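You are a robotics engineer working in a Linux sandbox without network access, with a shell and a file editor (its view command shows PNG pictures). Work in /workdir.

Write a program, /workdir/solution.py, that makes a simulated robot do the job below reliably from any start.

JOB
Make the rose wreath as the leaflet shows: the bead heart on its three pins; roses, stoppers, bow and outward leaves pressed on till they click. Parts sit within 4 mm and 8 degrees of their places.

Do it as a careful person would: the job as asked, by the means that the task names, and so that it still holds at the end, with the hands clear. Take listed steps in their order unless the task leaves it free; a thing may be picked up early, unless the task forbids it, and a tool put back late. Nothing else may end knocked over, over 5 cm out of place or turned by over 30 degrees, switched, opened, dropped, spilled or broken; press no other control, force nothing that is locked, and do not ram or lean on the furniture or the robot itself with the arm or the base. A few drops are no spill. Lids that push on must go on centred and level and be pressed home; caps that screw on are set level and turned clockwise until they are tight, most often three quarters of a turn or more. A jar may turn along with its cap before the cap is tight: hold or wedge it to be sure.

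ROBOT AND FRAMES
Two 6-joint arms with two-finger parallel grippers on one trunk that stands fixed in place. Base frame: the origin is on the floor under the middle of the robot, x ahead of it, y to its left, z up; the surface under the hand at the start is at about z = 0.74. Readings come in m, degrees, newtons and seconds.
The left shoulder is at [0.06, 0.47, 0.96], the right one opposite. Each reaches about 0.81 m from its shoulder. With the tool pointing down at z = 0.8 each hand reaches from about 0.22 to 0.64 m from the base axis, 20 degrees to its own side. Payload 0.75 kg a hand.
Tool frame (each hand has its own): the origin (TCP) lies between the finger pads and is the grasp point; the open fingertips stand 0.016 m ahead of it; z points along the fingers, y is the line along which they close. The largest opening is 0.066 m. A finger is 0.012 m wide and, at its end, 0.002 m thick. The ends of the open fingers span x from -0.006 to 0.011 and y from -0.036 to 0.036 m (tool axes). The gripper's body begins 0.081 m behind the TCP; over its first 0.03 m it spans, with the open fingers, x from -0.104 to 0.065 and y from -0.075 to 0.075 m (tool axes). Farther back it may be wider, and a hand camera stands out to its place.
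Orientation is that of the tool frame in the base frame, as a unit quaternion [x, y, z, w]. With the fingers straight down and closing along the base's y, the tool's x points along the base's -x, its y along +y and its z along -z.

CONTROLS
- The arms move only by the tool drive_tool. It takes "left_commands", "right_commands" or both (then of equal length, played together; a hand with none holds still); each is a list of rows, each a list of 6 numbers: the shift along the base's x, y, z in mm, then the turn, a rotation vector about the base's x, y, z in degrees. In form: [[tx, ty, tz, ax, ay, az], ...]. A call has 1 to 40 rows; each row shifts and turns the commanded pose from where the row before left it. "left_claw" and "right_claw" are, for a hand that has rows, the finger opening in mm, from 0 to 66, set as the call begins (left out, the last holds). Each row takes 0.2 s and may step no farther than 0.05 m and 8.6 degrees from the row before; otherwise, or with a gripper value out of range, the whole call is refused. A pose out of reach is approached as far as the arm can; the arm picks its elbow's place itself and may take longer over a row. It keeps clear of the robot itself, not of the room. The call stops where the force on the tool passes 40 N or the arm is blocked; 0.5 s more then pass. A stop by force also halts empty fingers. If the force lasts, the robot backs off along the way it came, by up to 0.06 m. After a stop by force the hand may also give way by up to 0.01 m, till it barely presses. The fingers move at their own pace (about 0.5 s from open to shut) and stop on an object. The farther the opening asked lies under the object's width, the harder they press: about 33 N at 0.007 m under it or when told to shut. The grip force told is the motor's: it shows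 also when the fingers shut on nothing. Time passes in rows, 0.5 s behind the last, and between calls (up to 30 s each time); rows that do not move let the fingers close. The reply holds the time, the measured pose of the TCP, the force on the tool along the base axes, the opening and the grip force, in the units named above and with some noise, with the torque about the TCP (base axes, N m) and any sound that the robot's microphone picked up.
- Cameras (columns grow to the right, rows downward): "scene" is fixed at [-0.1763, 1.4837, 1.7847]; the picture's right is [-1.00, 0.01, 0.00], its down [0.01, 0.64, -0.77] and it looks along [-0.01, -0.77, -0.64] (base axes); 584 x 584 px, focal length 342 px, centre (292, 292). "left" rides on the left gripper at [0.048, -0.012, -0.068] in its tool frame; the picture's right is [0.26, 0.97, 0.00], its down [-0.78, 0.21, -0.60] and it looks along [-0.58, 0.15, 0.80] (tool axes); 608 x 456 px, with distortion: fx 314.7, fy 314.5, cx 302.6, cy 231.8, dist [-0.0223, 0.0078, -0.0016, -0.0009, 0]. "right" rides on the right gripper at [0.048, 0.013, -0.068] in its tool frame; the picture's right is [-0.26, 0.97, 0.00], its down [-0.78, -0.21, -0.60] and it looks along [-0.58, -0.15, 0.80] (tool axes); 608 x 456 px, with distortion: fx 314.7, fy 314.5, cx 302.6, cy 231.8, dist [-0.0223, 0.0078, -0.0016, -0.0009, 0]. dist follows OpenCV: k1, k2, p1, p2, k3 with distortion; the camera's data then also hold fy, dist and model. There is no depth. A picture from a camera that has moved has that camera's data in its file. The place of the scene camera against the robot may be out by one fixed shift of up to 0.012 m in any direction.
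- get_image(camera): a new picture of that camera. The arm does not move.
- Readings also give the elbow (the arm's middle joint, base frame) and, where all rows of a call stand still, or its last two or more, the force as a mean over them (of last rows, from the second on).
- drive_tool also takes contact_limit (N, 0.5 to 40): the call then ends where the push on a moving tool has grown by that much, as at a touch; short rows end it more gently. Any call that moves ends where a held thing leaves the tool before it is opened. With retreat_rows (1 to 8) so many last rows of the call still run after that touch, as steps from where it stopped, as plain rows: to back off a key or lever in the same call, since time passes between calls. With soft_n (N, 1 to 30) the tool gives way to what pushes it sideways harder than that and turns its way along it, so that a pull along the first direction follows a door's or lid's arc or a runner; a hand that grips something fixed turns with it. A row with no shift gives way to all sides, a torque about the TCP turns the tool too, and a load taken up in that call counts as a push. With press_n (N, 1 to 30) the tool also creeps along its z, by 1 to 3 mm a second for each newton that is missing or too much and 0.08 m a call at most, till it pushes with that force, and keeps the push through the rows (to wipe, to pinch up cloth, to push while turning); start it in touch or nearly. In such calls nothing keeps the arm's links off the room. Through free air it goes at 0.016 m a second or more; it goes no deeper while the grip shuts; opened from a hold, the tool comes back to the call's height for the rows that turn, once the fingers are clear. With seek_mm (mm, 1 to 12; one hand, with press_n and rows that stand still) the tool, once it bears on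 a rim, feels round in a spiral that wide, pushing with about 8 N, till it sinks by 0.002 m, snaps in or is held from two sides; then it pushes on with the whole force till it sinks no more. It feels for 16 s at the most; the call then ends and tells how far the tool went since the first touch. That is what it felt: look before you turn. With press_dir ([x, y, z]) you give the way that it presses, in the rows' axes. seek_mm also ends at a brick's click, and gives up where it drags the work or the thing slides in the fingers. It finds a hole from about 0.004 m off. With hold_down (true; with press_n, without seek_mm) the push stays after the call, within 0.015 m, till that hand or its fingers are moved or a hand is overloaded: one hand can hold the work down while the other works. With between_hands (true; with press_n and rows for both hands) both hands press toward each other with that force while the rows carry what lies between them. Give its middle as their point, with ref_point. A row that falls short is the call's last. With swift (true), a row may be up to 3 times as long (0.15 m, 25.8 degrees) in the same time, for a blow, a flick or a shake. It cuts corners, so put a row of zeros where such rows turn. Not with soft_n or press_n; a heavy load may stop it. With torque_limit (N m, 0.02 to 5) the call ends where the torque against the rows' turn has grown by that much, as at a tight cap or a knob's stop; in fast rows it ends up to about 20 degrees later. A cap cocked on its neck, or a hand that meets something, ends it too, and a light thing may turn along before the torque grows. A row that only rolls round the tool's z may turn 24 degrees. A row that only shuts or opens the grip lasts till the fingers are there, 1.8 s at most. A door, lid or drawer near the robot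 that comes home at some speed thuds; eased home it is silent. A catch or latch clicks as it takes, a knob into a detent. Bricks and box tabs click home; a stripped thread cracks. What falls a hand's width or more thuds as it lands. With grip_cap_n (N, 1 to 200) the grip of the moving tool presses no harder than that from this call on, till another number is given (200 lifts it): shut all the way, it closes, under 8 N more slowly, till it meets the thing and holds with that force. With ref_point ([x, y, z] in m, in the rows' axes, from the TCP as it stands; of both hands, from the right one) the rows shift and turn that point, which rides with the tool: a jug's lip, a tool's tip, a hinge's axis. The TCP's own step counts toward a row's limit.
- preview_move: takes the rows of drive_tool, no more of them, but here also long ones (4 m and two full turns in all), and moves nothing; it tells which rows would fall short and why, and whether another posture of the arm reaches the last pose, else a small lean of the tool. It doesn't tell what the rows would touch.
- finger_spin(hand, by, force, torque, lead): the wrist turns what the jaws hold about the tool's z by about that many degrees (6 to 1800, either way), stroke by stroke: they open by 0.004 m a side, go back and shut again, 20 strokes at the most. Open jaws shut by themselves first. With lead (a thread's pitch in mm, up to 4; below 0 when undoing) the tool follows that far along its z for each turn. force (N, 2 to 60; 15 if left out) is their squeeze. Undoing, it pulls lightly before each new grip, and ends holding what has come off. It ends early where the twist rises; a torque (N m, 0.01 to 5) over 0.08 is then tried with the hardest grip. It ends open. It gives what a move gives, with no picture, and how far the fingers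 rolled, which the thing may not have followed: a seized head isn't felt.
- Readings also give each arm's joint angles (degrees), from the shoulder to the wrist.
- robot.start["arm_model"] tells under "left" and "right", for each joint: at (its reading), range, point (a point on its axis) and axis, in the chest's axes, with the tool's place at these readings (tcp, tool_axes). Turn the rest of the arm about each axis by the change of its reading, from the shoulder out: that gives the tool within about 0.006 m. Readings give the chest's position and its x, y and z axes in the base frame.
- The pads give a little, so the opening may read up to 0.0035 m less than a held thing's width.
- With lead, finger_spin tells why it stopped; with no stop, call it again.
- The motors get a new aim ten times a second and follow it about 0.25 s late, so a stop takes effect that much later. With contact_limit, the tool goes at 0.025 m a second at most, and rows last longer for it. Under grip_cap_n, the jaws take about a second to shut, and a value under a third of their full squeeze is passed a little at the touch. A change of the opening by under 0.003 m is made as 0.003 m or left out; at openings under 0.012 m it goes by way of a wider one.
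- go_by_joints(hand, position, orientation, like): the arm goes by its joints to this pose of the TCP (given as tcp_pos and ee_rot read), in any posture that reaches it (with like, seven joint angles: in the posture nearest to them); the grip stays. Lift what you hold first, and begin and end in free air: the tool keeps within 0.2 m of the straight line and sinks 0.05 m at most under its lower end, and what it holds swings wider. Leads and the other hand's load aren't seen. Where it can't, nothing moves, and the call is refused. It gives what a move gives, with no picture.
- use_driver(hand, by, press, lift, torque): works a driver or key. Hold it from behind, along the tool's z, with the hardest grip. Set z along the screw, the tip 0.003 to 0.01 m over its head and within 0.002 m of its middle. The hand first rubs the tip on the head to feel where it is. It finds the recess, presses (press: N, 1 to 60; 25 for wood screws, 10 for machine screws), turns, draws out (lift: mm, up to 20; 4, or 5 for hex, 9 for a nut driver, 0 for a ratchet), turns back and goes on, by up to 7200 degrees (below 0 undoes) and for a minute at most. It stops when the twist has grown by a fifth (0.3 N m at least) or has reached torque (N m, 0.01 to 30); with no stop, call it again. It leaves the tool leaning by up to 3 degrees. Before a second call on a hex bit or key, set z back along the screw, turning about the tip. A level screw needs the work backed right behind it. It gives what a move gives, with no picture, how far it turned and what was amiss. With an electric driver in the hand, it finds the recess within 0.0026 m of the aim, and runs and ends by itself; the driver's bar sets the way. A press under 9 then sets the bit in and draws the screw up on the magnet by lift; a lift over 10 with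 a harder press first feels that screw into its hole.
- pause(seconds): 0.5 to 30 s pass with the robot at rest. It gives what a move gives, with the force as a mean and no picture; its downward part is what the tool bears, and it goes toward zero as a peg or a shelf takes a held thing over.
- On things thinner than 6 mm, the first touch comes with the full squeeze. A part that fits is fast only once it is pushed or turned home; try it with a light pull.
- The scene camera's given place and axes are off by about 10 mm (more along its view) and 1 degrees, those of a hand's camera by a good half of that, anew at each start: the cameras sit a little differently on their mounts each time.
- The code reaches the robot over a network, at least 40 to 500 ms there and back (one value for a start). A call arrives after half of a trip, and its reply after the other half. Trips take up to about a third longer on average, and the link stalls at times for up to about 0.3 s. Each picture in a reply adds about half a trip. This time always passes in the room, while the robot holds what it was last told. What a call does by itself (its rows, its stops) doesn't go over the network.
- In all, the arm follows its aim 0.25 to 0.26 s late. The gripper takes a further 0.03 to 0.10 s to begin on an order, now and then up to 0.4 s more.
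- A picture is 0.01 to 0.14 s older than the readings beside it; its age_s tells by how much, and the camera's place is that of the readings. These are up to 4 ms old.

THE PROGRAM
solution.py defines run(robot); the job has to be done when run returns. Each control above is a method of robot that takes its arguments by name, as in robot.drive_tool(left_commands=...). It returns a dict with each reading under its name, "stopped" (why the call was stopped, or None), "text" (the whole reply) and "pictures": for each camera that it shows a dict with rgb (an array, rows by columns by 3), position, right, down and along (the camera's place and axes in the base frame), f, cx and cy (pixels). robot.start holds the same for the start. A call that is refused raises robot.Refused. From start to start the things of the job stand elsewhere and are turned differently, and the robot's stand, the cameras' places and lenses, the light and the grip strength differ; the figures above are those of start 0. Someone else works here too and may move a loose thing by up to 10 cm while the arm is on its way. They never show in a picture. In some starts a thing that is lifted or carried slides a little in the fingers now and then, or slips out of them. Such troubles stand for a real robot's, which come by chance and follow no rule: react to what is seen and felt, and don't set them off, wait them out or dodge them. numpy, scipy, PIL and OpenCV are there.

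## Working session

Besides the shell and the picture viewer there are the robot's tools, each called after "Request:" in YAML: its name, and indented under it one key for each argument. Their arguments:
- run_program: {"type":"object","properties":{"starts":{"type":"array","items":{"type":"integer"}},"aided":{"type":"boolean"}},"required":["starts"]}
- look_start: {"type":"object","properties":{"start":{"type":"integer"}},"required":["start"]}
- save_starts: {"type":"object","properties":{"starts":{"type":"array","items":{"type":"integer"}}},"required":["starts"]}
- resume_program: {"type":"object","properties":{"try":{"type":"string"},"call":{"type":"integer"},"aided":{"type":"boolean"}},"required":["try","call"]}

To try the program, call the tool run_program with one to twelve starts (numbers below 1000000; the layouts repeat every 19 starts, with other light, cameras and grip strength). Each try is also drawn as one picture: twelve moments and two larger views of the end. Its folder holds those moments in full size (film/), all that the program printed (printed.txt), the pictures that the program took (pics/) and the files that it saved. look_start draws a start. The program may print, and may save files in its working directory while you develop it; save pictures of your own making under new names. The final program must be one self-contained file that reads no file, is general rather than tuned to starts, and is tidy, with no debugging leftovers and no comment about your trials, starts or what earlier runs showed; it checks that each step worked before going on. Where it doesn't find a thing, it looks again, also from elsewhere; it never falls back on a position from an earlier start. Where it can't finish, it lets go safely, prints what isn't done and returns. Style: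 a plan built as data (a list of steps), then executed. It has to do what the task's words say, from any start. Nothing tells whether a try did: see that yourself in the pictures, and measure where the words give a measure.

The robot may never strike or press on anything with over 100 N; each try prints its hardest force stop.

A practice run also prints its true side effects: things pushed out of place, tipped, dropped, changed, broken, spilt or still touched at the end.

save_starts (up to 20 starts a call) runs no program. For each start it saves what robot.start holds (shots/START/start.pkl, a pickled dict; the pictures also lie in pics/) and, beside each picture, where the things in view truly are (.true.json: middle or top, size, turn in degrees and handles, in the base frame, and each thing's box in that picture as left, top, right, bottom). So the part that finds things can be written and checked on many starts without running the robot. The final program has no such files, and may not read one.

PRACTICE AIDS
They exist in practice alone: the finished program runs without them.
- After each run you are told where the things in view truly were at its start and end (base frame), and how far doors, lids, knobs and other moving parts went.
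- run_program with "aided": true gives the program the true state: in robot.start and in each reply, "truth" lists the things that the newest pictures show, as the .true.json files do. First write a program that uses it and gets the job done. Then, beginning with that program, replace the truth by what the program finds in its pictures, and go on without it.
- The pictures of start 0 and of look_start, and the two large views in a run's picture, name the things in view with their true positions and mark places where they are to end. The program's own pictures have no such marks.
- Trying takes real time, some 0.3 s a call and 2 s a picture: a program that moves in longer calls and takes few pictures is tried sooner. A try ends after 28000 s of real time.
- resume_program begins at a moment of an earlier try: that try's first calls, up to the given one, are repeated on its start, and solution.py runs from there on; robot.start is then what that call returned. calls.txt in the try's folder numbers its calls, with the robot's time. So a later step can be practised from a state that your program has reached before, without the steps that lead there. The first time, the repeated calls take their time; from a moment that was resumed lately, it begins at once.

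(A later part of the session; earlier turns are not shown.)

```bash
cd /workdir && cat src/g_room.py src/h_bench.py
```

```text
# ---------------------------------------------------------------- room for the hand, and ways to hold a part

BENCH = Area((0.1, -0.62), (0.86, 0.8))
PINCH = np.array([0.0025, 0, 0.010])
HOVER = 0.055
LEANS = (-25, -10, 0, 8, 16, 22, 27, 32, 37, 42, 48)
DECK_EDGE, DECK_TOP = 0.18, 0.84
LEAFLET_WIDTH, LEAFLET_HEIGHT, LEAFLET_LEAN = 0.42, 0.27, rad(30)
FORM_POSTS = [(x, y, radius, 0.018) for radius, places in [
    (0.091, mirrored((70, 77))), (0.075, mirrored((15, 45))), (0.07, mirrored((-40, 0))), (0.039, mirrored((-88, 0))),
    (0.017, mirrored((-122, 0)))] for x, y in places]

# How a part is handled: its bulk as upright posts (x, y, radius, top), the width and height of the place where it
# is pinched, the opening to come down with, and the hand's best heading against the part (none if it is round).
Grasp = namedtuple("Grasp", "posts width height opening heading")
ROSE_GRASP = Grasp([(0, 0, 0.0225, 0.04)], 0.045, 0.026, 0.06, None)
GRASPS = {
    "red rose": ROSE_GRASP, "cream rose": ROSE_GRASP, "pink rose": ROSE_GRASP,
    "stopper": Grasp([(0, 0, 0.009, 0.02)], 0.018, 0.014, 0.033, None),
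    "leaf sprig": Grasp([(0, 0, 0.008, 0.019)] + [(x, y, 0.013, 0.011) for x, y in mirrored((20, 10), (35, 12))],
                        0.016, 0.012, 0.034, 0),
    "bow": Grasp([(0, 0, 0.009, 0.02)] + [(x, y, 0.013, 0.012) for x, y in mirrored((0, 18), (0, 32), (-28, 13))],
                 0.018, 0.013, 0.034, 90),
    "bead heart": Grasp([(x, y, *size) for x, y, _ in BEAD_MIDDLES for size in ((0.0072, 0.011), (0.005, 0.015))]
                        + [(x, y, 0.0077, 0.003) for x, y in PINS], 0.015, 0.0098, 0.03, None),
}


def box(xs, ys, zs):
    return np.array(list(itertools.product(xs, ys, zs))) / 1000


@functools.cache
def hand_points(side, opening):
    """Points on the outside of a hand, in the tool's frame."""
    tip, root = FINGER[:4], FINGER[4:8]
    levels = [tip + (root - tip) * share for share in (0, 0.08, 0.18, 0.27, 0.36, 0.46, 0.58, 0.75, 1)]
    finger = np.vstack(levels + [(level[1] + level[3]) / 2 for level in levels]) + (0, opening / 2, 0)
    lens = 13 if side == "right" else -13
    return np.vstack([finger, finger * (1, -1, 1), box((-28, 0, 28), (-75, -50, -25, 0, 25, 50, 75), (-81,)),
                      box((-30, 30), (-75, 0, 75), (-125,)), box((35, 65), (lens - 18, lens, lens + 18), (-68, -100)),
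                      box((-104, -80, -55), (-30, 0, 30), (-95, -150))])


def hand_shape(side, opening):
    """A hand as convex pieces: its two fingers, and all that lies behind them."""
    points = hand_points(side, opening)
    fingers = [(FINGER + (0, opening / 2, 0)) * (1, way, 1) for way in (1, -1)]
    return fingers + [np.vstack([points[points[:, 2] < -0.06], box((-30, 30), (-45, 45), (-55, -230))])]


def posts_at(posts, pose):
    return [(*apply(pose, (x, y, 0))[:2], radius, pose[2, 3] - TABLE + top) for x, y, radius, top in posts]


class Obstacles:
    """Upright posts and the leaning leaflet. For each level it holds the distance to the nearest post."""

    STEP, LEVELS, FAR = 0.002, 36, 0.03

    def __init__(self, posts, leaflet):
        self.leaflet = leaflet
        self.field = np.full((self.LEVELS, *BENCH.points.shape[:2]), self.FAR, np.float32)
        for x, y, radius, top in posts:
            (i, k), (j, m) = BENCH.cells(np.array([x, y]) + np.array([[-1], [1]]) * (radius + self.FAR))
            gap = norm(BENCH.points[i:k, j:m] - (x, y), axis=2) - radius
            own = self.field[:min(int(top / self.STEP) + 1, self.LEVELS - 1), i:k, j:m]
            np.minimum(own, gap, out=own)

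    def clearance(self, poses, points):
        """For each pose, the least distance of these points of it from any obstacle."""
        x, y, z = np.moveaxis(poses[..., :3, :3] @ points.T + poses[..., :3, 3:], -2, 0)
        levels = np.clip(np.floor((z - TABLE) / self.STEP), 0, self.LEVELS - 1)
        gaps = map_coordinates(self.field, [levels, (x - BENCH.low[0]) / CELL, (y - BENCH.low[1]) / CELL], order=1, mode="nearest")
        gaps = np.minimum(gaps, 3 * (z - TABLE))
        if self.leaflet is not None:
            x, y, z = np.moveaxis(apply(inv(self.leaflet), np.stack([x, y, z], -1)), -1, 0)
            ahead = z * np.sin(LEAFLET_LEAN) - x * np.cos(LEAFLET_LEAN)
            gaps = np.minimum(gaps, np.max([ahead, abs(y) - LEAFLET_WIDTH / 2, z - LEAFLET_HEIGHT], 0) - 0.006)
        return gaps.min(-1)


def deck_clearance(told_poses, points):
    """The room to the front of the robot's own deck, from which the arms keep off."""
    x, _, z = np.moveaxis(told_poses[..., :3, :3] @ points.T + told_poses[..., :3, 3:], -2, 0)
    return np.maximum(x - DECK_EDGE, z - DECK_TOP).min(-1)


def hover(tools):
    """The poses above these and back along the fingers, from which their grasp points are in good view."""
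    return frame(tools[..., :3, :3], tools[..., :3, 3] + HOVER * ((0, 0, 1) - tools[..., :3, 2] * (1, 1, 0)))


def pinching(point, heading, lean, roll=0.0):
    return tool_pose(point, heading, lean, roll) @ frame(pos=-PINCH)


@functools.cache
def holds(kind):
    """The tool's poses in the part's frame by which it may be held, and what speaks against each."""
    grasp, ways = GRASPS[kind], []
    if kind == "bead heart":
        for one, other in zip(BEAD_MIDDLES, np.roll(BEAD_MIDDLES, 1, 0)):
            (x, y, _), along = (one + other) / 2, (other - one) / norm(other - one)
            lever = abs((BEAD_MIDDLES.mean(0) - (x, y, 0)) @ along)
            if lever < 0.025:
                ways += [(pinching((x, y, grasp.height), np.arctan2(way * along[1], way * along[0]), rad(lean), rad(roll)),
                          (lever / 0.015) ** 2 + (lean / 15) ** 2 + (roll / 10) ** 2)
                         for way in (1, -1) for lean in (-10, 0, 10, 20) for roll in (-14, -7, 0, 7, 14)]
    else:
        for heading in [0] if is_round(kind) else range(0, 360, 15):
            askew = 0 if is_round(kind) else abs((heading - grasp.heading + 90) % 180 - 90)
            ways += [(pinching((0, 0, grasp.height + 0.0025 * (askew > 20)), rad(heading), rad(lean)),
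                      ((lean - 4) / 18) ** 2 + min(askew / 15, 2.5) ** 2) for lean in LEANS]
    return np.array([pose for pose, _ in ways]), np.array([cost for _, cost in ways])


def is_round(kind):
    return GRASPS[kind].heading is None and kind != "bead heart"


def turns(count):
    return np.array([level(0, 0, 0, yaw) for yaw in np.arange(count) * 2 * np.pi / count])


def effort(arm, tools, opening, obstacles):
    """What speaks against working at each of these tool poses: joints near their ends, a twisted forearm, little room."""
    margin = np.minimum(arm.margin(tools), arm.margin(hover(tools)))
    joints, points = arm.joints_for(tools), hand_points(arm.side, opening)
    cost = (joints[..., 3] / rad(22)) ** 2 + 3 * np.clip(1 - margin / rad(18), 0, 1) ** 2
    cost += 10 * np.clip(1 - margin / rad(4), 0, 1) ** 2
    cost[(margin < 0) | (cost > 16)] = np.inf
    able = np.isfinite(cost)
    for some in np.array_split(np.argwhere(able), able.sum() // 2000 + 1):
        some = tuple(some.T)
        for gaps, least in ((obstacles.clearance(tools[some], points), -0.007),
                            (deck_clearance(arm.forward(joints[some]), points), 0.0)):
            cost[some] += np.where(gaps > least, (np.clip(0.008 - gaps, 0, 1) / 0.0033) ** 2, np.inf)
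    return cost


# ---------------------------------------------------------------- what stands on the bench

STOCK = {"red rose": 2, "cream rose": 3, "pink rose": 6, "bead heart": 1, "leaf sprig": 4, "bow": 1, "stopper": 3}
CALIBRATION_VIEWS = [(0, 0, 0.26, 0), (50, -5, 0.24, 0), (90, 0, 0.28, 0), (25, 22, 0.2, 0.05), (0, 35, 0.2, 0),
                     (-25, 22, 0.2, -0.05), (-90, 0, 0.28, 0), (-50, -5, 0.24, 0), (0, -20, 0.22, 0), (20, 5, 0.18, -0.05)]
SURVEY_VIEWS = {"right": [(0.45, -0.13, 5), (0.45, -0.36, 5), (0.23, -0.36, 0), (0.23, -0.12, 0)],
                "left": [(0.46, 0.2, 5), (0.48, 0.5, 5), (0.23, 0.5, 0), (0.23, 0.22, 0)]}
SAFE_HEIGHT = TABLE + 0.105
MAT_TINTS = (-9, 0.14), (-0.08, 0.3)


def home_for(form):
    """Where the form is to be kept: where it stands, but within easy reach and with room for the bow before the deck."""
    x = apply(form, (*BOW_PEG, 0))[0] - DECK_EDGE
    return shifted(form, (np.clip(x, 0.055, 0.085) - x, 0, 0))


class Part:
    """A part of the wreath. Slot is its pose on the form once it is there; if it is not sure, it may have tipped over."""

    def __init__(self, kind, pose, sure=True):
        self.kind, self.pose, self.sure, self.slot = kind, pose, sure, None
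        self.look, self.grasp = LOOKS[kind], GRASPS[kind]

    @property
    def middle(self):
        return apply(self.pose, np.mean(self.grasp.posts, 0)[:3] * (1, 1, 0))


class Bench:
    """The two arms and what their cameras have found."""

    def __init__(self, robot):
        self.robot = robot
        self.arms = [Arm(robot, side) for side in HANDS]
        self.form = self.form_home = self.leaflet = self.bare = None
        self.parts, self.clutter = [], []
        self.busy, self.doubts, self.surveys = set(self.arms), [], 0

    @property
    def placed(self):
        return [part for part in self.parts if part.slot is not None]

    # -- moving about

    def obstacles(self, without=None):
        posts = list(self.clutter)
        if self.form is not None:
            posts += posts_at(FORM_POSTS + [(x, y, 0.0025, top) for x, y, _, top in GREEN_PEGS]
                              + [(x, y, 0.002, PIN_TOP) for x, y in PINS], self.form)
        for part in self.others(without):
            posts += posts_at(part.grasp.posts, self.place_of(part))
        return Obstacles(posts, self.leaflet)

    def travel(self, arm, pose, hang=0.02, **options):
        """Take the tool up, across and down to a pose. Hang is how far a load reaches below the tool."""
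        for other in self.busy - {arm}:
            self.park(other)
        self.busy.add(arm)
        here, lowest = arm.pose, SAFE_HEIGHT + hang - 0.02
        first, last = (arm.eased(raised(m, lowest - m[2, 3])) if m[2, 3] < lowest else m for m in (here, pose))
        if norm(pose[:2, 3] - here[:2, 3]) < 0.012 and norm(turn_between(here, pose)) < rad(12):
            path = arm.line(here, pose, 0.02)
        else:
            path = arm.line(here, first, 0.03) + self.crossing(arm, first, last) + arm.line(last, pose, 0.025)
        if arm.follow(path, **options):
            raise Trouble(f"the {arm.side} arm was stopped on its way")

    def crossing(self, arm, first, last):
        """A swing from one pose to another, drawn in toward the shoulder where the leaflet is in the way."""
        q0, q1 = arm.joints_for(first), arm.joints_for(last)
        n = int(max(norm(last[:3, 3] - first[:3, 3]) / 0.035, abs(q1 - q0).max() / rad(8))) + 1
        obstacles, shares = Obstacles([], self.leaflet), np.arange(1, n + 1) / n
        for inward in (0, 0.04, 0.08, 0.12):
            poses = np.array([arm.pose_at(q0 + (q1 - q0) * t) for t in shares])
            poses[:, 2, 3] = first[2, 3] + (last[2, 3] - first[2, 3]) * shares
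            outward = poses[:, :2, 3] - arm.shoulder[:2]
            poses[:, :2, 3] -= outward / norm(outward, axis=1)[:, None] * (inward * np.sin(np.pi * shares))[:, None]
            if n < 3 or obstacles.clearance(poses[:-1], hand_points(arm.side, 0.066)).min() > 0.008:
                break
        return [*arm.joints_for(arm.eased(poses[:-1])), q1]

    def park(self, arm):
        side = np.sign(arm.shoulder[1])
        self.busy = {arm}
        self.travel(arm, tool_pose((0.3, 0.42 * side, 0.98), rad(-12) * side, 0))
        self.busy = set()

    def view_from(self, arm, point, turn=0, lean=0, distance=0.24, aside=0, shoot=True):
        """Take a picture of a point from about this far; turn and lean are in degrees. None if out of reach."""
        pose = tool_pose((0, 0, 0), arm.bearing(point) + rad(turn), rad(lean))
        camera = pose @ arm.mount
        pose[:3, 3] = point + pose[:3, 1] * aside - camera[:3, :3] @ (0, -0.22, 0.975) * distance - camera[:3, 3]
        pose[2, 3] = max(pose[2, 3], SAFE_HEIGHT)
        obstacles = Obstacles([], self.leaflet)
        for back in np.arange(0, 0.25, 0.01):
            there = shifted(pose, rot_z(arm.bearing(point)) @ (-back, 0, 0))
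            if arm.margin(there) > 0.2 and obstacles.clearance(there, hand_points(arm.side, 0.066)) > 0.01:
                self.travel(arm, there, rest=3, claw=0.066)
                return arm.look() if shoot else None
        return None

    # -- the form

    def calibrate(self):
        """Learn how each arm and its camera truly stand. It begins anew if the form is moved meanwhile."""
        guesses = [guess_form(View(arm, self.robot.start["pictures"][arm.side])) for arm in self.arms]
        for least in (6, 6, 4):
            form = self.study_form(self.seek_form(guesses), least)
            if form is not None:
                self.form, self.form_home = form, home_for(form)
                note("calib", errors=[a.errors for a in self.arms], form=form)  #dbg
                return
            guesses = []
            for arm in self.arms:
                arm.set_errors(np.zeros(18))
        raise Trouble("the cameras could not be calibrated on the form")

    def seek_form(self, guesses):
        """The form's rough pose: the best of these guesses, or of further ones from above the bench."""
        for arm, (x, y, lean) in [(arm, place) for arm in self.arms for place in SURVEY_VIEWS[arm.side][::-1]]:
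            if any(score >= 6 for _, score in guesses):
                break
            self.travel(arm, tool_pose((x, y / 2, 1.03), 0, rad(lean)), rest=3)
            guesses = guesses + [guess_form(arm.look())]
        form, score = max(guesses, key=lambda guess: guess[1])
        say("form guess", score, len(guesses))  #dbg
        if score < 4:
            raise Trouble("the heart form was not found")
        return form

    def study_form(self, form, least):
        """Fit both arms to the form's pegs from many sides. Returns the form's pose if enough views agree on it."""
        views = []
        for arm in self.arms:
            for number, way in enumerate(CALIBRATION_VIEWS):
                view = self.view_from(arm, apply(form, (0.02, 0, 0.03)), *way)
                if view is not None and match_pegs(view, form, 70) >= 6:
                    views.append(view)
                if views and number in (0, 2, len(CALIBRATION_VIEWS) - 1):
                    form = adjust(self.arms, views, form)
            misfits = np.array([np.median(norm(peg_gaps(view, form), axis=1)) for view in views])
            say("calib", arm.side, len(views), np.sort(misfits)[-3:], abs(arm.errors / ERROR_SPREAD).max(), arm.errors[:3] * 1e3, np.degrees(arm.errors[3:12]))  #dbg
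            if sum(view.arm is arm for view in views) < least or (misfits > 1.2).sum() > 6 - least:
                return None
        return form if max(abs(arm.errors / ERROR_SPREAD).max() for arm in self.arms) < 27 / least else None

    def place_of(self, part):
        return part.pose if part.slot is None else self.form @ part.slot

    def others(self, part):
        return [other for other in self.parts if other is not part]

    def cover(self, view, parts):
        """Mask of what these parts cover in a view."""
        mask = np.zeros_like(view.fingers)
        for part in parts:
            mask |= view.cover(part.look.pieces, self.place_of(part))
        return cv2.dilate(mask, disc(5))

    def locate_form(self, views, slot, without=None):
        """Take up the form's place anew, from its outline and its free pegs, above all the one at this slot."""
        taken = [part.slot[:2, 3] for part in self.placed]
        free = [peg for peg, middle in zip(PEG_SHAPES, PEG_MIDDLES) if all(norm(middle[:2] - spot) > 0.005 for spot in taken)]
        own = [peg for peg in free if norm(peg.mean(0)[:2] - slot[:2, 3]) < 0.005]
        outlines, pegs = [], []
        for view in views:
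            hidden = self.cover(view, self.others(without))
            outlines.append(Sight(view, FORM, LOOKS["form"].mix, hidden, 0.3))
            pegs += [Sight(view, some, (-1, 0, 0), hidden, weight) for some, weight in ((free, 1), (own, 2)) if some]
        spread = np.array([0.003, 0.003, 1e-5, 1e-4, 1e-4, 0.01])
        for shift in [(0, 0, 0), *circle(0.011, n=6)]:
            rough = fit(outlines, shifted(self.form, shift), spread, (20, 12), self.form @ slot)
            result = fit(outlines + pegs, rough.pose, spread, (8, 5, 3, 3), rough.pose @ slot)
            say("   form", (result.pose @ slot - self.form @ slot)[:2, 3] * 1e3, np.degrees(yaw_of(result.pose)), "q", result.quality, result.seen)  #dbg
            if result.quality > 0.6:
                self.form = result.pose
                return True
        return False

    def find_form(self, views):
        """Find the form again, even if it has been moved far."""
        if not self.locate_form(views, np.eye(4)):
            for _, pose in spot(views, "form", Area.around(self.form[:3, 3], 0.35), 0.3)[:1]:
                self.form = fit([Sight(view, FORM, LOOKS["form"].mix) for view in views], pose, reaches=(16, 12, 8)).pose
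                self.locate_form(views, np.eye(4))
        if norm((self.form - self.form_home)[:3, 3]) > 0.045:
            self.form_home = home_for(self.form)

    # -- the loose parts

    def survey(self):
        """Look over the whole bench, and list the loose parts and whatever else is in the way."""
        views, aside = [], (0, 0.04, -0.04)[self.surveys % 3]
        self.surveys += 1
        for arm in self.arms[::-1]:
            for x, y, lean in SURVEY_VIEWS[arm.side]:
                pose = tool_pose((x, y + aside * np.sign(y), 1.03), rad(-12) * np.sign(y), rad(lean))
                self.travel(arm, pose, rest=3, claw=0.066)
                note("survey")  #dbg
                views.append(arm.look())
        self.find_form(views)
        self.parts = self.placed
        for view in views:
            view.hide(self.cover(view, self.placed))
        self.take_stock(views)
        self.map_clutter(views)
        say("survey", {k: [(p.pose[:2, 3] * 1e3).round().astype(int).tolist() + ['?'] * (not p.sure) for p in self.parts if p.kind == k and p.slot is None] for k in STOCK}, None if self.leaflet is None else self.leaflet[:2, 3], len(self.clutter))  #dbg

    def take_stock(self, views):
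        """Add the likeliest candidates till each kind is complete.

        Last come those that lie off the work mat or have given trouble at that place before, and mere strays."""
        mat = BENCH.plan(views, [view.tinted((-0.2, 0.14), (-0.08, 0.08)) - 0.5 for view in views], 0)[0] > 0
        mat = cv2.morphologyEx(mat.astype(np.uint8), cv2.MORPH_OPEN, disc(15))
        away = cv2.distanceTransform(1 - mat, cv2.DIST_L2, 5) * CELL

        def off_mat(part):
            return away[BENCH.cells(part.middle)] > 0.07

        def doubt(part):
            failures = sum(other.kind == part.kind and norm(other.middle - part.middle) < 0.02 for other in self.doubts)
            return failures + (not part.sure) + 2 * off_mat(part)

        found = {kind: self.candidates(views, kind, BENCH, 0.6) for kind in STOCK}
        for doubtful, (kind, count) in itertools.product((False, True), STOCK.items()):
            if doubtful and self.count(kind) < count and is_round(kind):
                found[kind] += [part for part in self.strays(views, kind) if not off_mat(part)]
            for part in sorted(found[kind], key=doubt):
                if self.count(kind) < count and (doubtful or not doubt(part)) and self.is_new(part):
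                    part.sure = not doubtful or not is_round(kind) or off_mat(part)
                    self.parts.append(part)

    def count(self, kind):
        return sum(part.kind == kind for part in self.parts)

    def unknown(self, view):
        """Mask of the pixels that show neither the mat, nor the form, nor a listed part."""
        known = cv2.dilate(self.cover(view, self.parts) | view.cover(FORM, self.form), disc(13))
        return (1 - view.tinted(*MAT_TINTS)) * (1 - known)

    def strays(self, views, kind):
        """Unlisted things on the mat with a kind's size and some of its colour: they may be parts that have tipped over."""
        look, masks = LOOKS[kind], [self.unknown(view) for view in views]
        total, count = BENCH.plan(views, [mask - 0.5 for mask in masks], look.plane / 1.4)
        coloured = BENCH.plan(views, [mask * view.tinted(look.warm, look.green) for mask, view in zip(masks, views)], look.plane / 1.4)[0]
        share = blur(coloured / np.maximum(count, 1), 0.3 * GRASPS[kind].width / CELL)
        matches = [(score * min(share[BENCH.cells(pose[:3, 3])], 0.3), pose)
                   for score, pose in best_matches(BENCH, total / np.maximum(count, 1), stencils(kind), 0.5)]
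        say("   strays", kind, [(np.round(s, 3), (p[:2, 3] * 1e3).round().tolist()) for s, p in sorted(matches, key=lambda match: -match[0])[:5]])  #dbg
        return [Part(kind, pose, False) for score, pose in sorted(matches, key=lambda match: -match[0]) if score > 0.03]

    def is_new(self, part, without=None):
        return all(norm(part.middle - other.middle) > 0.022 + 0.012 * ("rose" in other.kind) for other in self.parts
                   if other is not without and other.slot is None and (other.kind == "bead heart") == (part.kind == "bead heart"))

    def candidates(self, views, kind, area, least):
        """Upright parts of a kind that stand free of the form, the likeliest first."""
        look, found = LOOKS[kind], []
        for group in [views] if kind == "bead heart" else [[view] for view in views]:
            matches = spot(group, kind, area, least * (0.7 if kind == "bead heart" else 1))
            sights = [Sight(view, look.pieces, look.mix) for view in group] if matches else []
            for score, pose in matches:
                if look.turns > 1:
                    pose, quality, _ = fit(sights, pose, reaches=(12, 6, 4))
                    score *= quality
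                if score > 0.6 * least and cv2.pointPolygonTest(hull(np.vstack(FORM)[:, :2] * 0.93), apply(inv(self.form), pose[:3, 3])[:2], False) < 0:
                    found.append((score, Part(kind, pose)))
        return [part for _, part in sorted(found, key=lambda match: -match[0])]

    def map_clutter(self, views):
        """Map the bare mat. The leaflet is told by its long front edge; other unknown things count as obstacles."""
        total, count = BENCH.plan(views, [view.tinted(*MAT_TINTS) for view in views], 0)
        self.bare = cv2.morphologyEx((total > 0.5).astype(np.uint8), cv2.MORPH_OPEN, disc(3))
        strip, patterns = box((0, 24), (-500 * LEAFLET_WIDTH, 500 * LEAFLET_WIDTH), (0,)), []
        for yaw in rad(np.arange(-24, 25, 2)):
            inner = footprint([strip], yaw)
            band = cv2.dilate(inner | footprint([strip - (0.024, 0, 0)], yaw), np.ones((1, 17))) - inner
            patterns.append((yaw, (inner / inner.sum() - band / band.sum()).astype(np.float32)))
        matches = best_matches(BENCH, (0.5 - self.bare) * (count > 0), patterns, 0.5)
        self.leaflet = next((pose for _, pose in matches if self.form[0, 3] < pose[0, 3] < BENCH.points[-1, 0, 0] - 0.1), None)
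        strange = BENCH.plan(views, [self.unknown(view) for view in views], 0)[0]
        ground = cv2.morphologyEx(1 - self.bare, cv2.MORPH_OPEN, np.ones((65, 65)))
        clutter = cv2.erode(((strange > count - 0.5) & (count > 0) & (ground == 0)).astype(np.uint8), disc(5))
        self.clutter = [(x, y, 0.007, 0.05) for x, y in BENCH.points[::4, ::4][clutter[::4, ::4] > 0]]
```

```bash
cd /workdir && sed -n 1,300p src/j_job.py
```

```text
# ---------------------------------------------------------------- handling the parts

Step = namedtuple("Step", "kind slot peg")
Move = namedtuple("Move", "cost arm part tool spot")
RELAY_COST = 5.0
SPARE_OPENING = 0.006
SLIDING = np.array([0.0002, 0.0002, 0.002, 0.001, 0.001, 0.001])
TIPPING = np.array([0.0005, 0.0002, 0.002, 0.005, 0.1, 0.03])
ROLLING = np.array([0.002, 0.0004, 0.0015, 0.001, 0.001, 0.0001])
ROLLS = rad(np.linspace(-13.5, 13.5, 19))
ON_PEG = np.array([0.001, 0.001, 0.0005, 0.005, 0.005, 0.2])
EYELETS = np.array([(x, y, 0) for x, y in PINS])


class Held:
    """A part in a hand. Grip is the part's pose in the tool's frame."""

    def __init__(self, arm, part, view):
        self.arm, self.part, self.first_view = arm, part, view
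        self.grip = self.first_grip = inv(view.tool) @ part.pose
        self.roll_scores = []

    @property
    def pose(self):
        return self.arm.pose @ self.grip

    @property
    def pieces(self):
        return self.flattened(self.grip)

    @property
    def hang(self):
        """How far the part reaches below the tool."""
        return self.arm.pose[2, 3] - apply(self.pose, np.vstack(self.pieces + MOUTH))[:, 2].min()

    @property
    def tilt(self):
        """How far the part has turned in the fingers since they shut."""
        return norm(turn_between(self.first_grip, self.grip))

    @property
    def there(self):
        return self.arm.read("grip_width") > 0.35 * self.part.grasp.width

    def flattened(self, grip):
        """The part's shape under the squeeze of the fingers, if it lies so in them."""
        pieces, ratio = self.part.look.pieces, (self.arm.read("grip_width") + 0.0009) / self.part.grasp.width
        return pieces if pieces is BEADS else squashed(pieces, grip[1, :3], min(ratio, 1))

    def feel(self):
        if not self.there:
            raise Trouble(f"the {self.part.kind} slipped out of the fingers")

    def measure(self):
        """Find the part's exact place in the fingers as they have just shut on it."""
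        view, rose = self.first_view, self.part.look.pieces is ROSE
        sights, spread = [Sight(view, self.pieces, self.part.look.mix)], np.array([0.002, 0.002, 0.0003, 0.005, 0.005, 0.06])
        result = fit(sights, self.pose, spread)
        if rose and result.quality < 0.72:
            result = max(result, fit_turned(sights, self.pose, spread), key=lambda result: result.quality)
        say("   shut", (result.pose - self.pose)[:3, 3] * 1e3, np.degrees(turn_between(self.pose, result.pose)), result.quality, "w", self.arm.read("grip_width") * 1e3, "g", self.arm.read("grasp_force"), "grip", (inv(view.tool) @ result.pose)[:3, 3] * 1e3)  #dbg
        if result.quality > 0.4:
            self.grip = self.first_grip = inv(view.tool) @ result.pose

    def check(self, view):
        """Take up from a view how far the part has slid or tipped in the fingers. Returns how well the view agrees."""
        self.feel()
        up = self.first_grip[:3, 2]
        ahead = np.cross((0, 1, 0), up)
        pivot = frame(np.c_[ahead, np.cross(up, ahead), up], apply(self.first_grip, (0, 0, self.part.grasp.height)))
        start = self.first_grip if self.part.grasp.heading is None else self.rolled(view)
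        slid, tipped = (self.refit(view, start, pivot, spread) for spread in (SLIDING, TIPPING))
        result = tipped if tipped.quality > slid.quality + 0.15 else slid
        say("   held", (inv(pivot) @ result.pose @ inv(self.first_grip) @ pivot)[:3, 3] * 1e3, np.degrees(turn_between(self.first_grip, result.pose)), "q", result.quality, tipped.quality, result.seen, "w", self.arm.read("grip_width") * 1e3)  #dbg
        if result.quality > 0.3:
            self.grip = result.pose
        return result.quality

    def rolled(self, view):
        """The grip with the roll about the socket that suits all views best; the squeeze gives each roll its own look."""
        sight, scores = Sight(view, None, self.part.look.mix), []
        grip = shifted(self.first_grip, (0, -self.first_grip[1, 3], 0))
        for roll in ROLLS:
            start = grip @ level(0, 0, 0, roll)
            sight.pieces = self.flattened(start)
            scores.append(fit([sight], view.tool @ start, ROLLING, (8, 5, 3), view.tool @ frame(pos=grip[:3, 3])).quality)
        self.roll_scores.append(scores)
        weights = np.exp(np.mean(self.roll_scores, 0) / 0.02)
        return grip @ level(0, 0, 0, weights @ ROLLS / weights.sum())

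    def refit(self, view, start, pivot, spread):
        if self.part.look.pieces is ROSE:
            return follow_texture(self.first_view, self.pieces, start, view, spread, pivot)
        sights = [Sight(view, self.flattened(start), self.part.look.mix)]
        tries = [(fit(sights, view.tool @ start @ frame(pos=(0, 0, slide)), spread, (8, 5, 3, 3), view.tool @ pivot), abs(slide))
                 for slide in (0, -0.005, 0.005, -0.01)]
        best = max(tries, key=lambda pair: pair[0].quality - 30 * pair[1])[0]
        return best._replace(pose=inv(view.tool) @ best.pose)

    def under_deck(self, pose):
        """How far the part would have to come out from this pose to be clear of the robot's deck."""
        return max(DECK_EDGE + 0.005 - apply(pose, np.vstack(self.pieces))[:, 0].min(), 0)

    def cover(self, view):
        return cv2.dilate(view.cover(self.pieces, self.pose), disc(9))


class Search:
    """The odds of where a peg truly is, against where it was seen."""

    OFFSETS = np.stack(np.meshgrid(*[np.arange(-12, 13) * 0.0005] * 2, [0.0], indexing="ij"), -1)[:, :, 0]

    def __init__(self):
        far = norm(self.OFFSETS, axis=2)
        self.odds = np.exp(-0.5 * (far / 0.001) ** 2) + 0.03 * np.exp(-0.5 * (far / 0.0025) ** 2)

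    def aim(self):
        return self.OFFSETS.reshape(-1, 3)[blur(self.odds, 2).argmax()]

    def missed(self, offset):
        self.odds *= 1 - 0.85 * np.exp(-(norm(self.OFFSETS[..., :2] - offset[:2], axis=2) / 0.0014) ** 4)


class Worker(Bench):
    """Plans and carries out the steps."""

    def __init__(self, robot):
        super().__init__(robot)
        self.part = self.held = self.aim = None
        self.bad_aims, self.flaws, self.stale = [], [], True

    # -- planning

    def effort(self, arm, tools, opening, obstacles):
        """The effort at these tool poses, raised for those that are like one at which this arm has failed."""
        cost = effort(arm, tools, opening, obstacles)
        for bad in [tool for other, tool in self.bad_aims if other is arm]:
            gaps = tools - bad
            cost += 3 * ((norm(gaps[..., :3, 3], axis=-1) < 0.02) & (norm(gaps[..., :3, :3], axis=(-1, -2)) < 0.6))
        return cost

    def efforts(self, arm, kind, poses, opening, obstacles, count):
        """For each pose of a part and each hold: the least effort, and the tool's pose for it."""
        ways, costs = holds(kind)
        tools = np.array(poses)[:, None, None] @ turns(count if is_round(kind) else 1)[:, None] @ ways
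        cost = self.effort(arm, tools, opening, obstacles) + costs / 2
        return cost.min(1), np.take_along_axis(tools, cost.argmin(1)[:, None, :, None, None], 1)[:, 0]

    def choose(self, step, loose):
        """The best next move toward a step: one of these parts straight to its place, or to a spot for a new grasp."""
        kind, grasp = step.kind, GRASPS[step.kind]
        moves, picks = [], {}
        for part in loose:
            obstacles = self.obstacles(part)
            for arm in self.arms:
                pick, tools = self.efforts(arm, kind, [part.pose], grasp.opening, obstacles, 36)
                place, ends = self.efforts(arm, kind, [self.form @ step.slot], grasp.width + SPARE_OPENING, obstacles, 48)
                if kind == "bead heart":  # the far side stays free for the other hand to watch from
                    place[(ends - self.form)[..., 1, 3] * arm.shoulder[1] < 0] = np.inf
                picks[part, arm] = pick[0], tools[0], place[0]
                best = (pick + place).argmin()
                moves.append(Move((pick + place).min(), arm, part, tools[0, best], None))
        if moves and min(move.cost for move in moves) > RELAY_COST + 1 and kind != "bead heart":
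            moves += self.relays(kind, picks)
        move = min(moves, key=lambda move: move.cost, default=None)
        if move is None or not np.isfinite(move.cost):
            self.doubts += loose
            raise Trouble(f"no {kind} is in sight and in reach")
        return move

    def free_spots(self, kind, obstacles, front=DECK_EDGE):
        """Poses on the bare mat, clear of all else, at which a part of this kind may be put down."""
        cells = BENCH.points[::8, ::8][cv2.erode(cv2.dilate(self.bare, disc(41)), disc(77))[::8, ::8] > 0]
        cells = cells[cells[:, 0] > front]
        cells = cells[np.argsort(np.max([norm(cells - arm.shoulder[:2], axis=1) for arm in self.arms], 0))]
        poses = np.array([level(x, y, TABLE, 0) for x, y in cells])[:, None] @ turns(1 if is_round(kind) else 8)
        rims = np.vstack([circle(radius, 0.006, 12) + (x, y, 0) for x, y, radius, _ in GRASPS[kind].posts])
        middles = np.array([(x, y, 0.006) for x, y, _, _ in GRASPS[kind].posts])
        free = obstacles.clearance(poses, np.vstack([rims, middles])) > 0.012
        free &= deck_clearance(poses, rims) > 0.012
        return poses[free][:100 if is_round(kind) else 240]

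    def relays(self, kind, picks):
        grasp, obstacles, moves = GRASPS[kind], self.obstacles(), []
        spots = self.free_spots(kind, obstacles)
        if not len(spots):
            return moves
        there = {arm: self.efforts(arm, kind, spots, grasp.opening, obstacles, 18)[0] for arm in self.arms}
        onward = np.min([(there[arm] + place).min(1) for (_, arm), (_, _, place) in picks.items()], 0)
        for (part, arm), (pick, tools, _) in picks.items():
            costs = pick + there[arm] + onward[:, None]
            i, best = np.unravel_index(costs.argmin(), costs.shape)
            moves.append(Move(RELAY_COST + 0.7 * costs[i, best], arm, part, tools[best], spots[i]))
        return moves

    def best_pose(self, held, pose, opening):
        """The pose itself, or for a round part that turn of it which suits the hand best."""
        poses = pose @ turns(72 if is_round(held.part.kind) else 1)
        costs = self.effort(held.arm, poses @ inv(held.grip), opening, self.obstacles(held.part))
        if not np.isfinite(costs.min()):
            raise Trouble(f"the {held.part.kind} can't be put there as it is held")
        return poses[costs.argmin()]

    # -- picking up and putting down

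    def inspect(self, view, part):
        """Measure a loose part's pose from a near view; it may have been moved a little."""
        view.hide(self.cover(view, self.placed))
        look = part.look
        sights = [Sight(view, look.pieces, look.mix)]
        near = [] if look.pieces is BEADS else self.candidates([view], part.kind, Area.around(part.pose[:3, 3], 0.06), 0.45)
        for pose in [other.pose for other in near if self.is_new(other, part)][:2] + [part.pose]:
            result = fit_turned(sights, pose) if look.pieces is ROSE else fit(sights, pose)
            say("   inspect", (result.pose - part.pose)[:2, 3] * 1e3, result.quality, result.seen)  #dbg
            if result.quality > 0.6 and result.seen > 15:
                part.pose = result.pose if look.pieces is not STOPPER else frame(pos=result.pose[:3, 3])
                return
        raise Trouble(f"the {part.kind} is no longer where it was")

    def reach_down(self, arm, tool):
        """Bring the open fingers from above exactly to a pose."""
        arm.glide(raised(tool, 0.016), 0.012)
        for trust in (1, 0.6, 0.6, 0.6):
            arm.nudge(tool, PINCH, trust=trust)
            miss = apply(arm.pose, PINCH) - apply(tool, PINCH)
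            if norm(miss) < 0.0018:
                break
        say("   at", miss * 1e3, trust)  #dbg
        return norm(miss) < 0.0045 and miss[2] < 0.0028

    def take(self, arm, part, tool):
        """Bring the open fingers down to this pose and shut them on a part."""
        self.aim = arm, tool
        if not self.reach_down(arm, tool):
            raise Trouble(f"the fingers did not get down to the {part.kind}")
        arm.send([], rest=4, claw=0)
        note("shut", kind=part.kind, pose=part.pose)  #dbg
        view = arm.look()
        if not 0.5 * part.grasp.width < arm.read("grip_width") < part.grasp.width + 0.003:
            raise Trouble(f"the fingers did not close on the {part.kind}")
        across = view.tool[:3, 1] * (1, 1, 0)
        part.pose = shifted(part.pose, across * (across @ (apply(view.tool, PINCH) - apply(tool, PINCH))))
        self.held = Held(arm, part, view)
        return self.held

    def pick(self, arm, part, tool):
        """Take an upright part. Returns None if it stands so far from where it was that the plan has to be made anew."""
        planned = part.pose
        self.travel(arm, hover(tool), claw=part.grasp.opening)
        note("hover", kind=part.kind, pose=part.pose)  #dbg
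        self.inspect(arm.look(), part)
        if norm((part.pose - planned)[:2, 3]) > 0.012:
            return None
        tool = shifted(tool, (part.pose - planned)[:3, 3]) if is_round(part.kind) else part.pose @ inv(planned) @ tool
        held = self.take(arm, part, tool)
        held.measure()
        if held.under_deck(held.pose):
            arm.glide(shifted(arm.pose, (held.under_deck(held.pose) + 0.003, 0, 0.01)), 0.005)
        return held

    def let_go(self, arm, opening):
        arm.relax()
        arm.send([], rest=3, claw=opening)
        self.held = None
        arm.glide(hover(arm.pose), 0.012)

    def carry(self, held, pose):
        self.travel(held.arm, pose @ inv(held.grip), hang=max(held.hang - 0.005, 0.02))
        note("carried", kind=held.part.kind, grip=held.grip)  #dbg
        view = held.arm.look()
        held.check(view)
        view.hide(held.cover(view))
        return view

    def set_down(self, held, spot):
        arm, part = held.arm, held.part
        spot = self.best_pose(held, spot, part.grasp.opening)
        self.carry(held, raised(spot, 0.03))
        arm.glide(raised(spot, 0.012) @ inv(held.grip), 0.01)
        for trust in (1, 0, 0):
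            arm.nudge(raised(spot, -0.002) @ inv(held.grip), held.grip[:3, 3], rest=3, trust=trust)
            if (held.pose - spot)[2, 3] < 0.0015:
                break
        say("   set", (held.pose - spot)[:3, 3] * 1e3)  #dbg
        part.pose = level(*held.pose[:2, 3], TABLE, yaw_of(held.pose))
        self.let_go(arm, part.grasp.opening)

    # -- parts that have tipped over

    def examine(self, part):
        """Look at a doubtful part from three sides, and return the pose in which it rests."""
        point, views = part.middle, []
        arm = min(self.arms, key=lambda arm: norm(point - arm.shoulder))
        for turn, lean in ((0, 0), (70, 20), (-70, 20), (130, 10), (-130, 10)):
            if len(views) < 3 and point[0] - (0.08 + 0.002 * lean) * np.cos(arm.bearing(point) + rad(turn)) > DECK_EDGE:
                note("examine", kind=part.kind, point=point)  #dbg
                views += filter(None, [self.view_from(arm, point + (0, 0, 0.015), turn, lean, 0.2)])
        for view in views:
            view.hide(self.cover(view, self.others(part)))
        pose, score = lying(views, part.kind, point)
```

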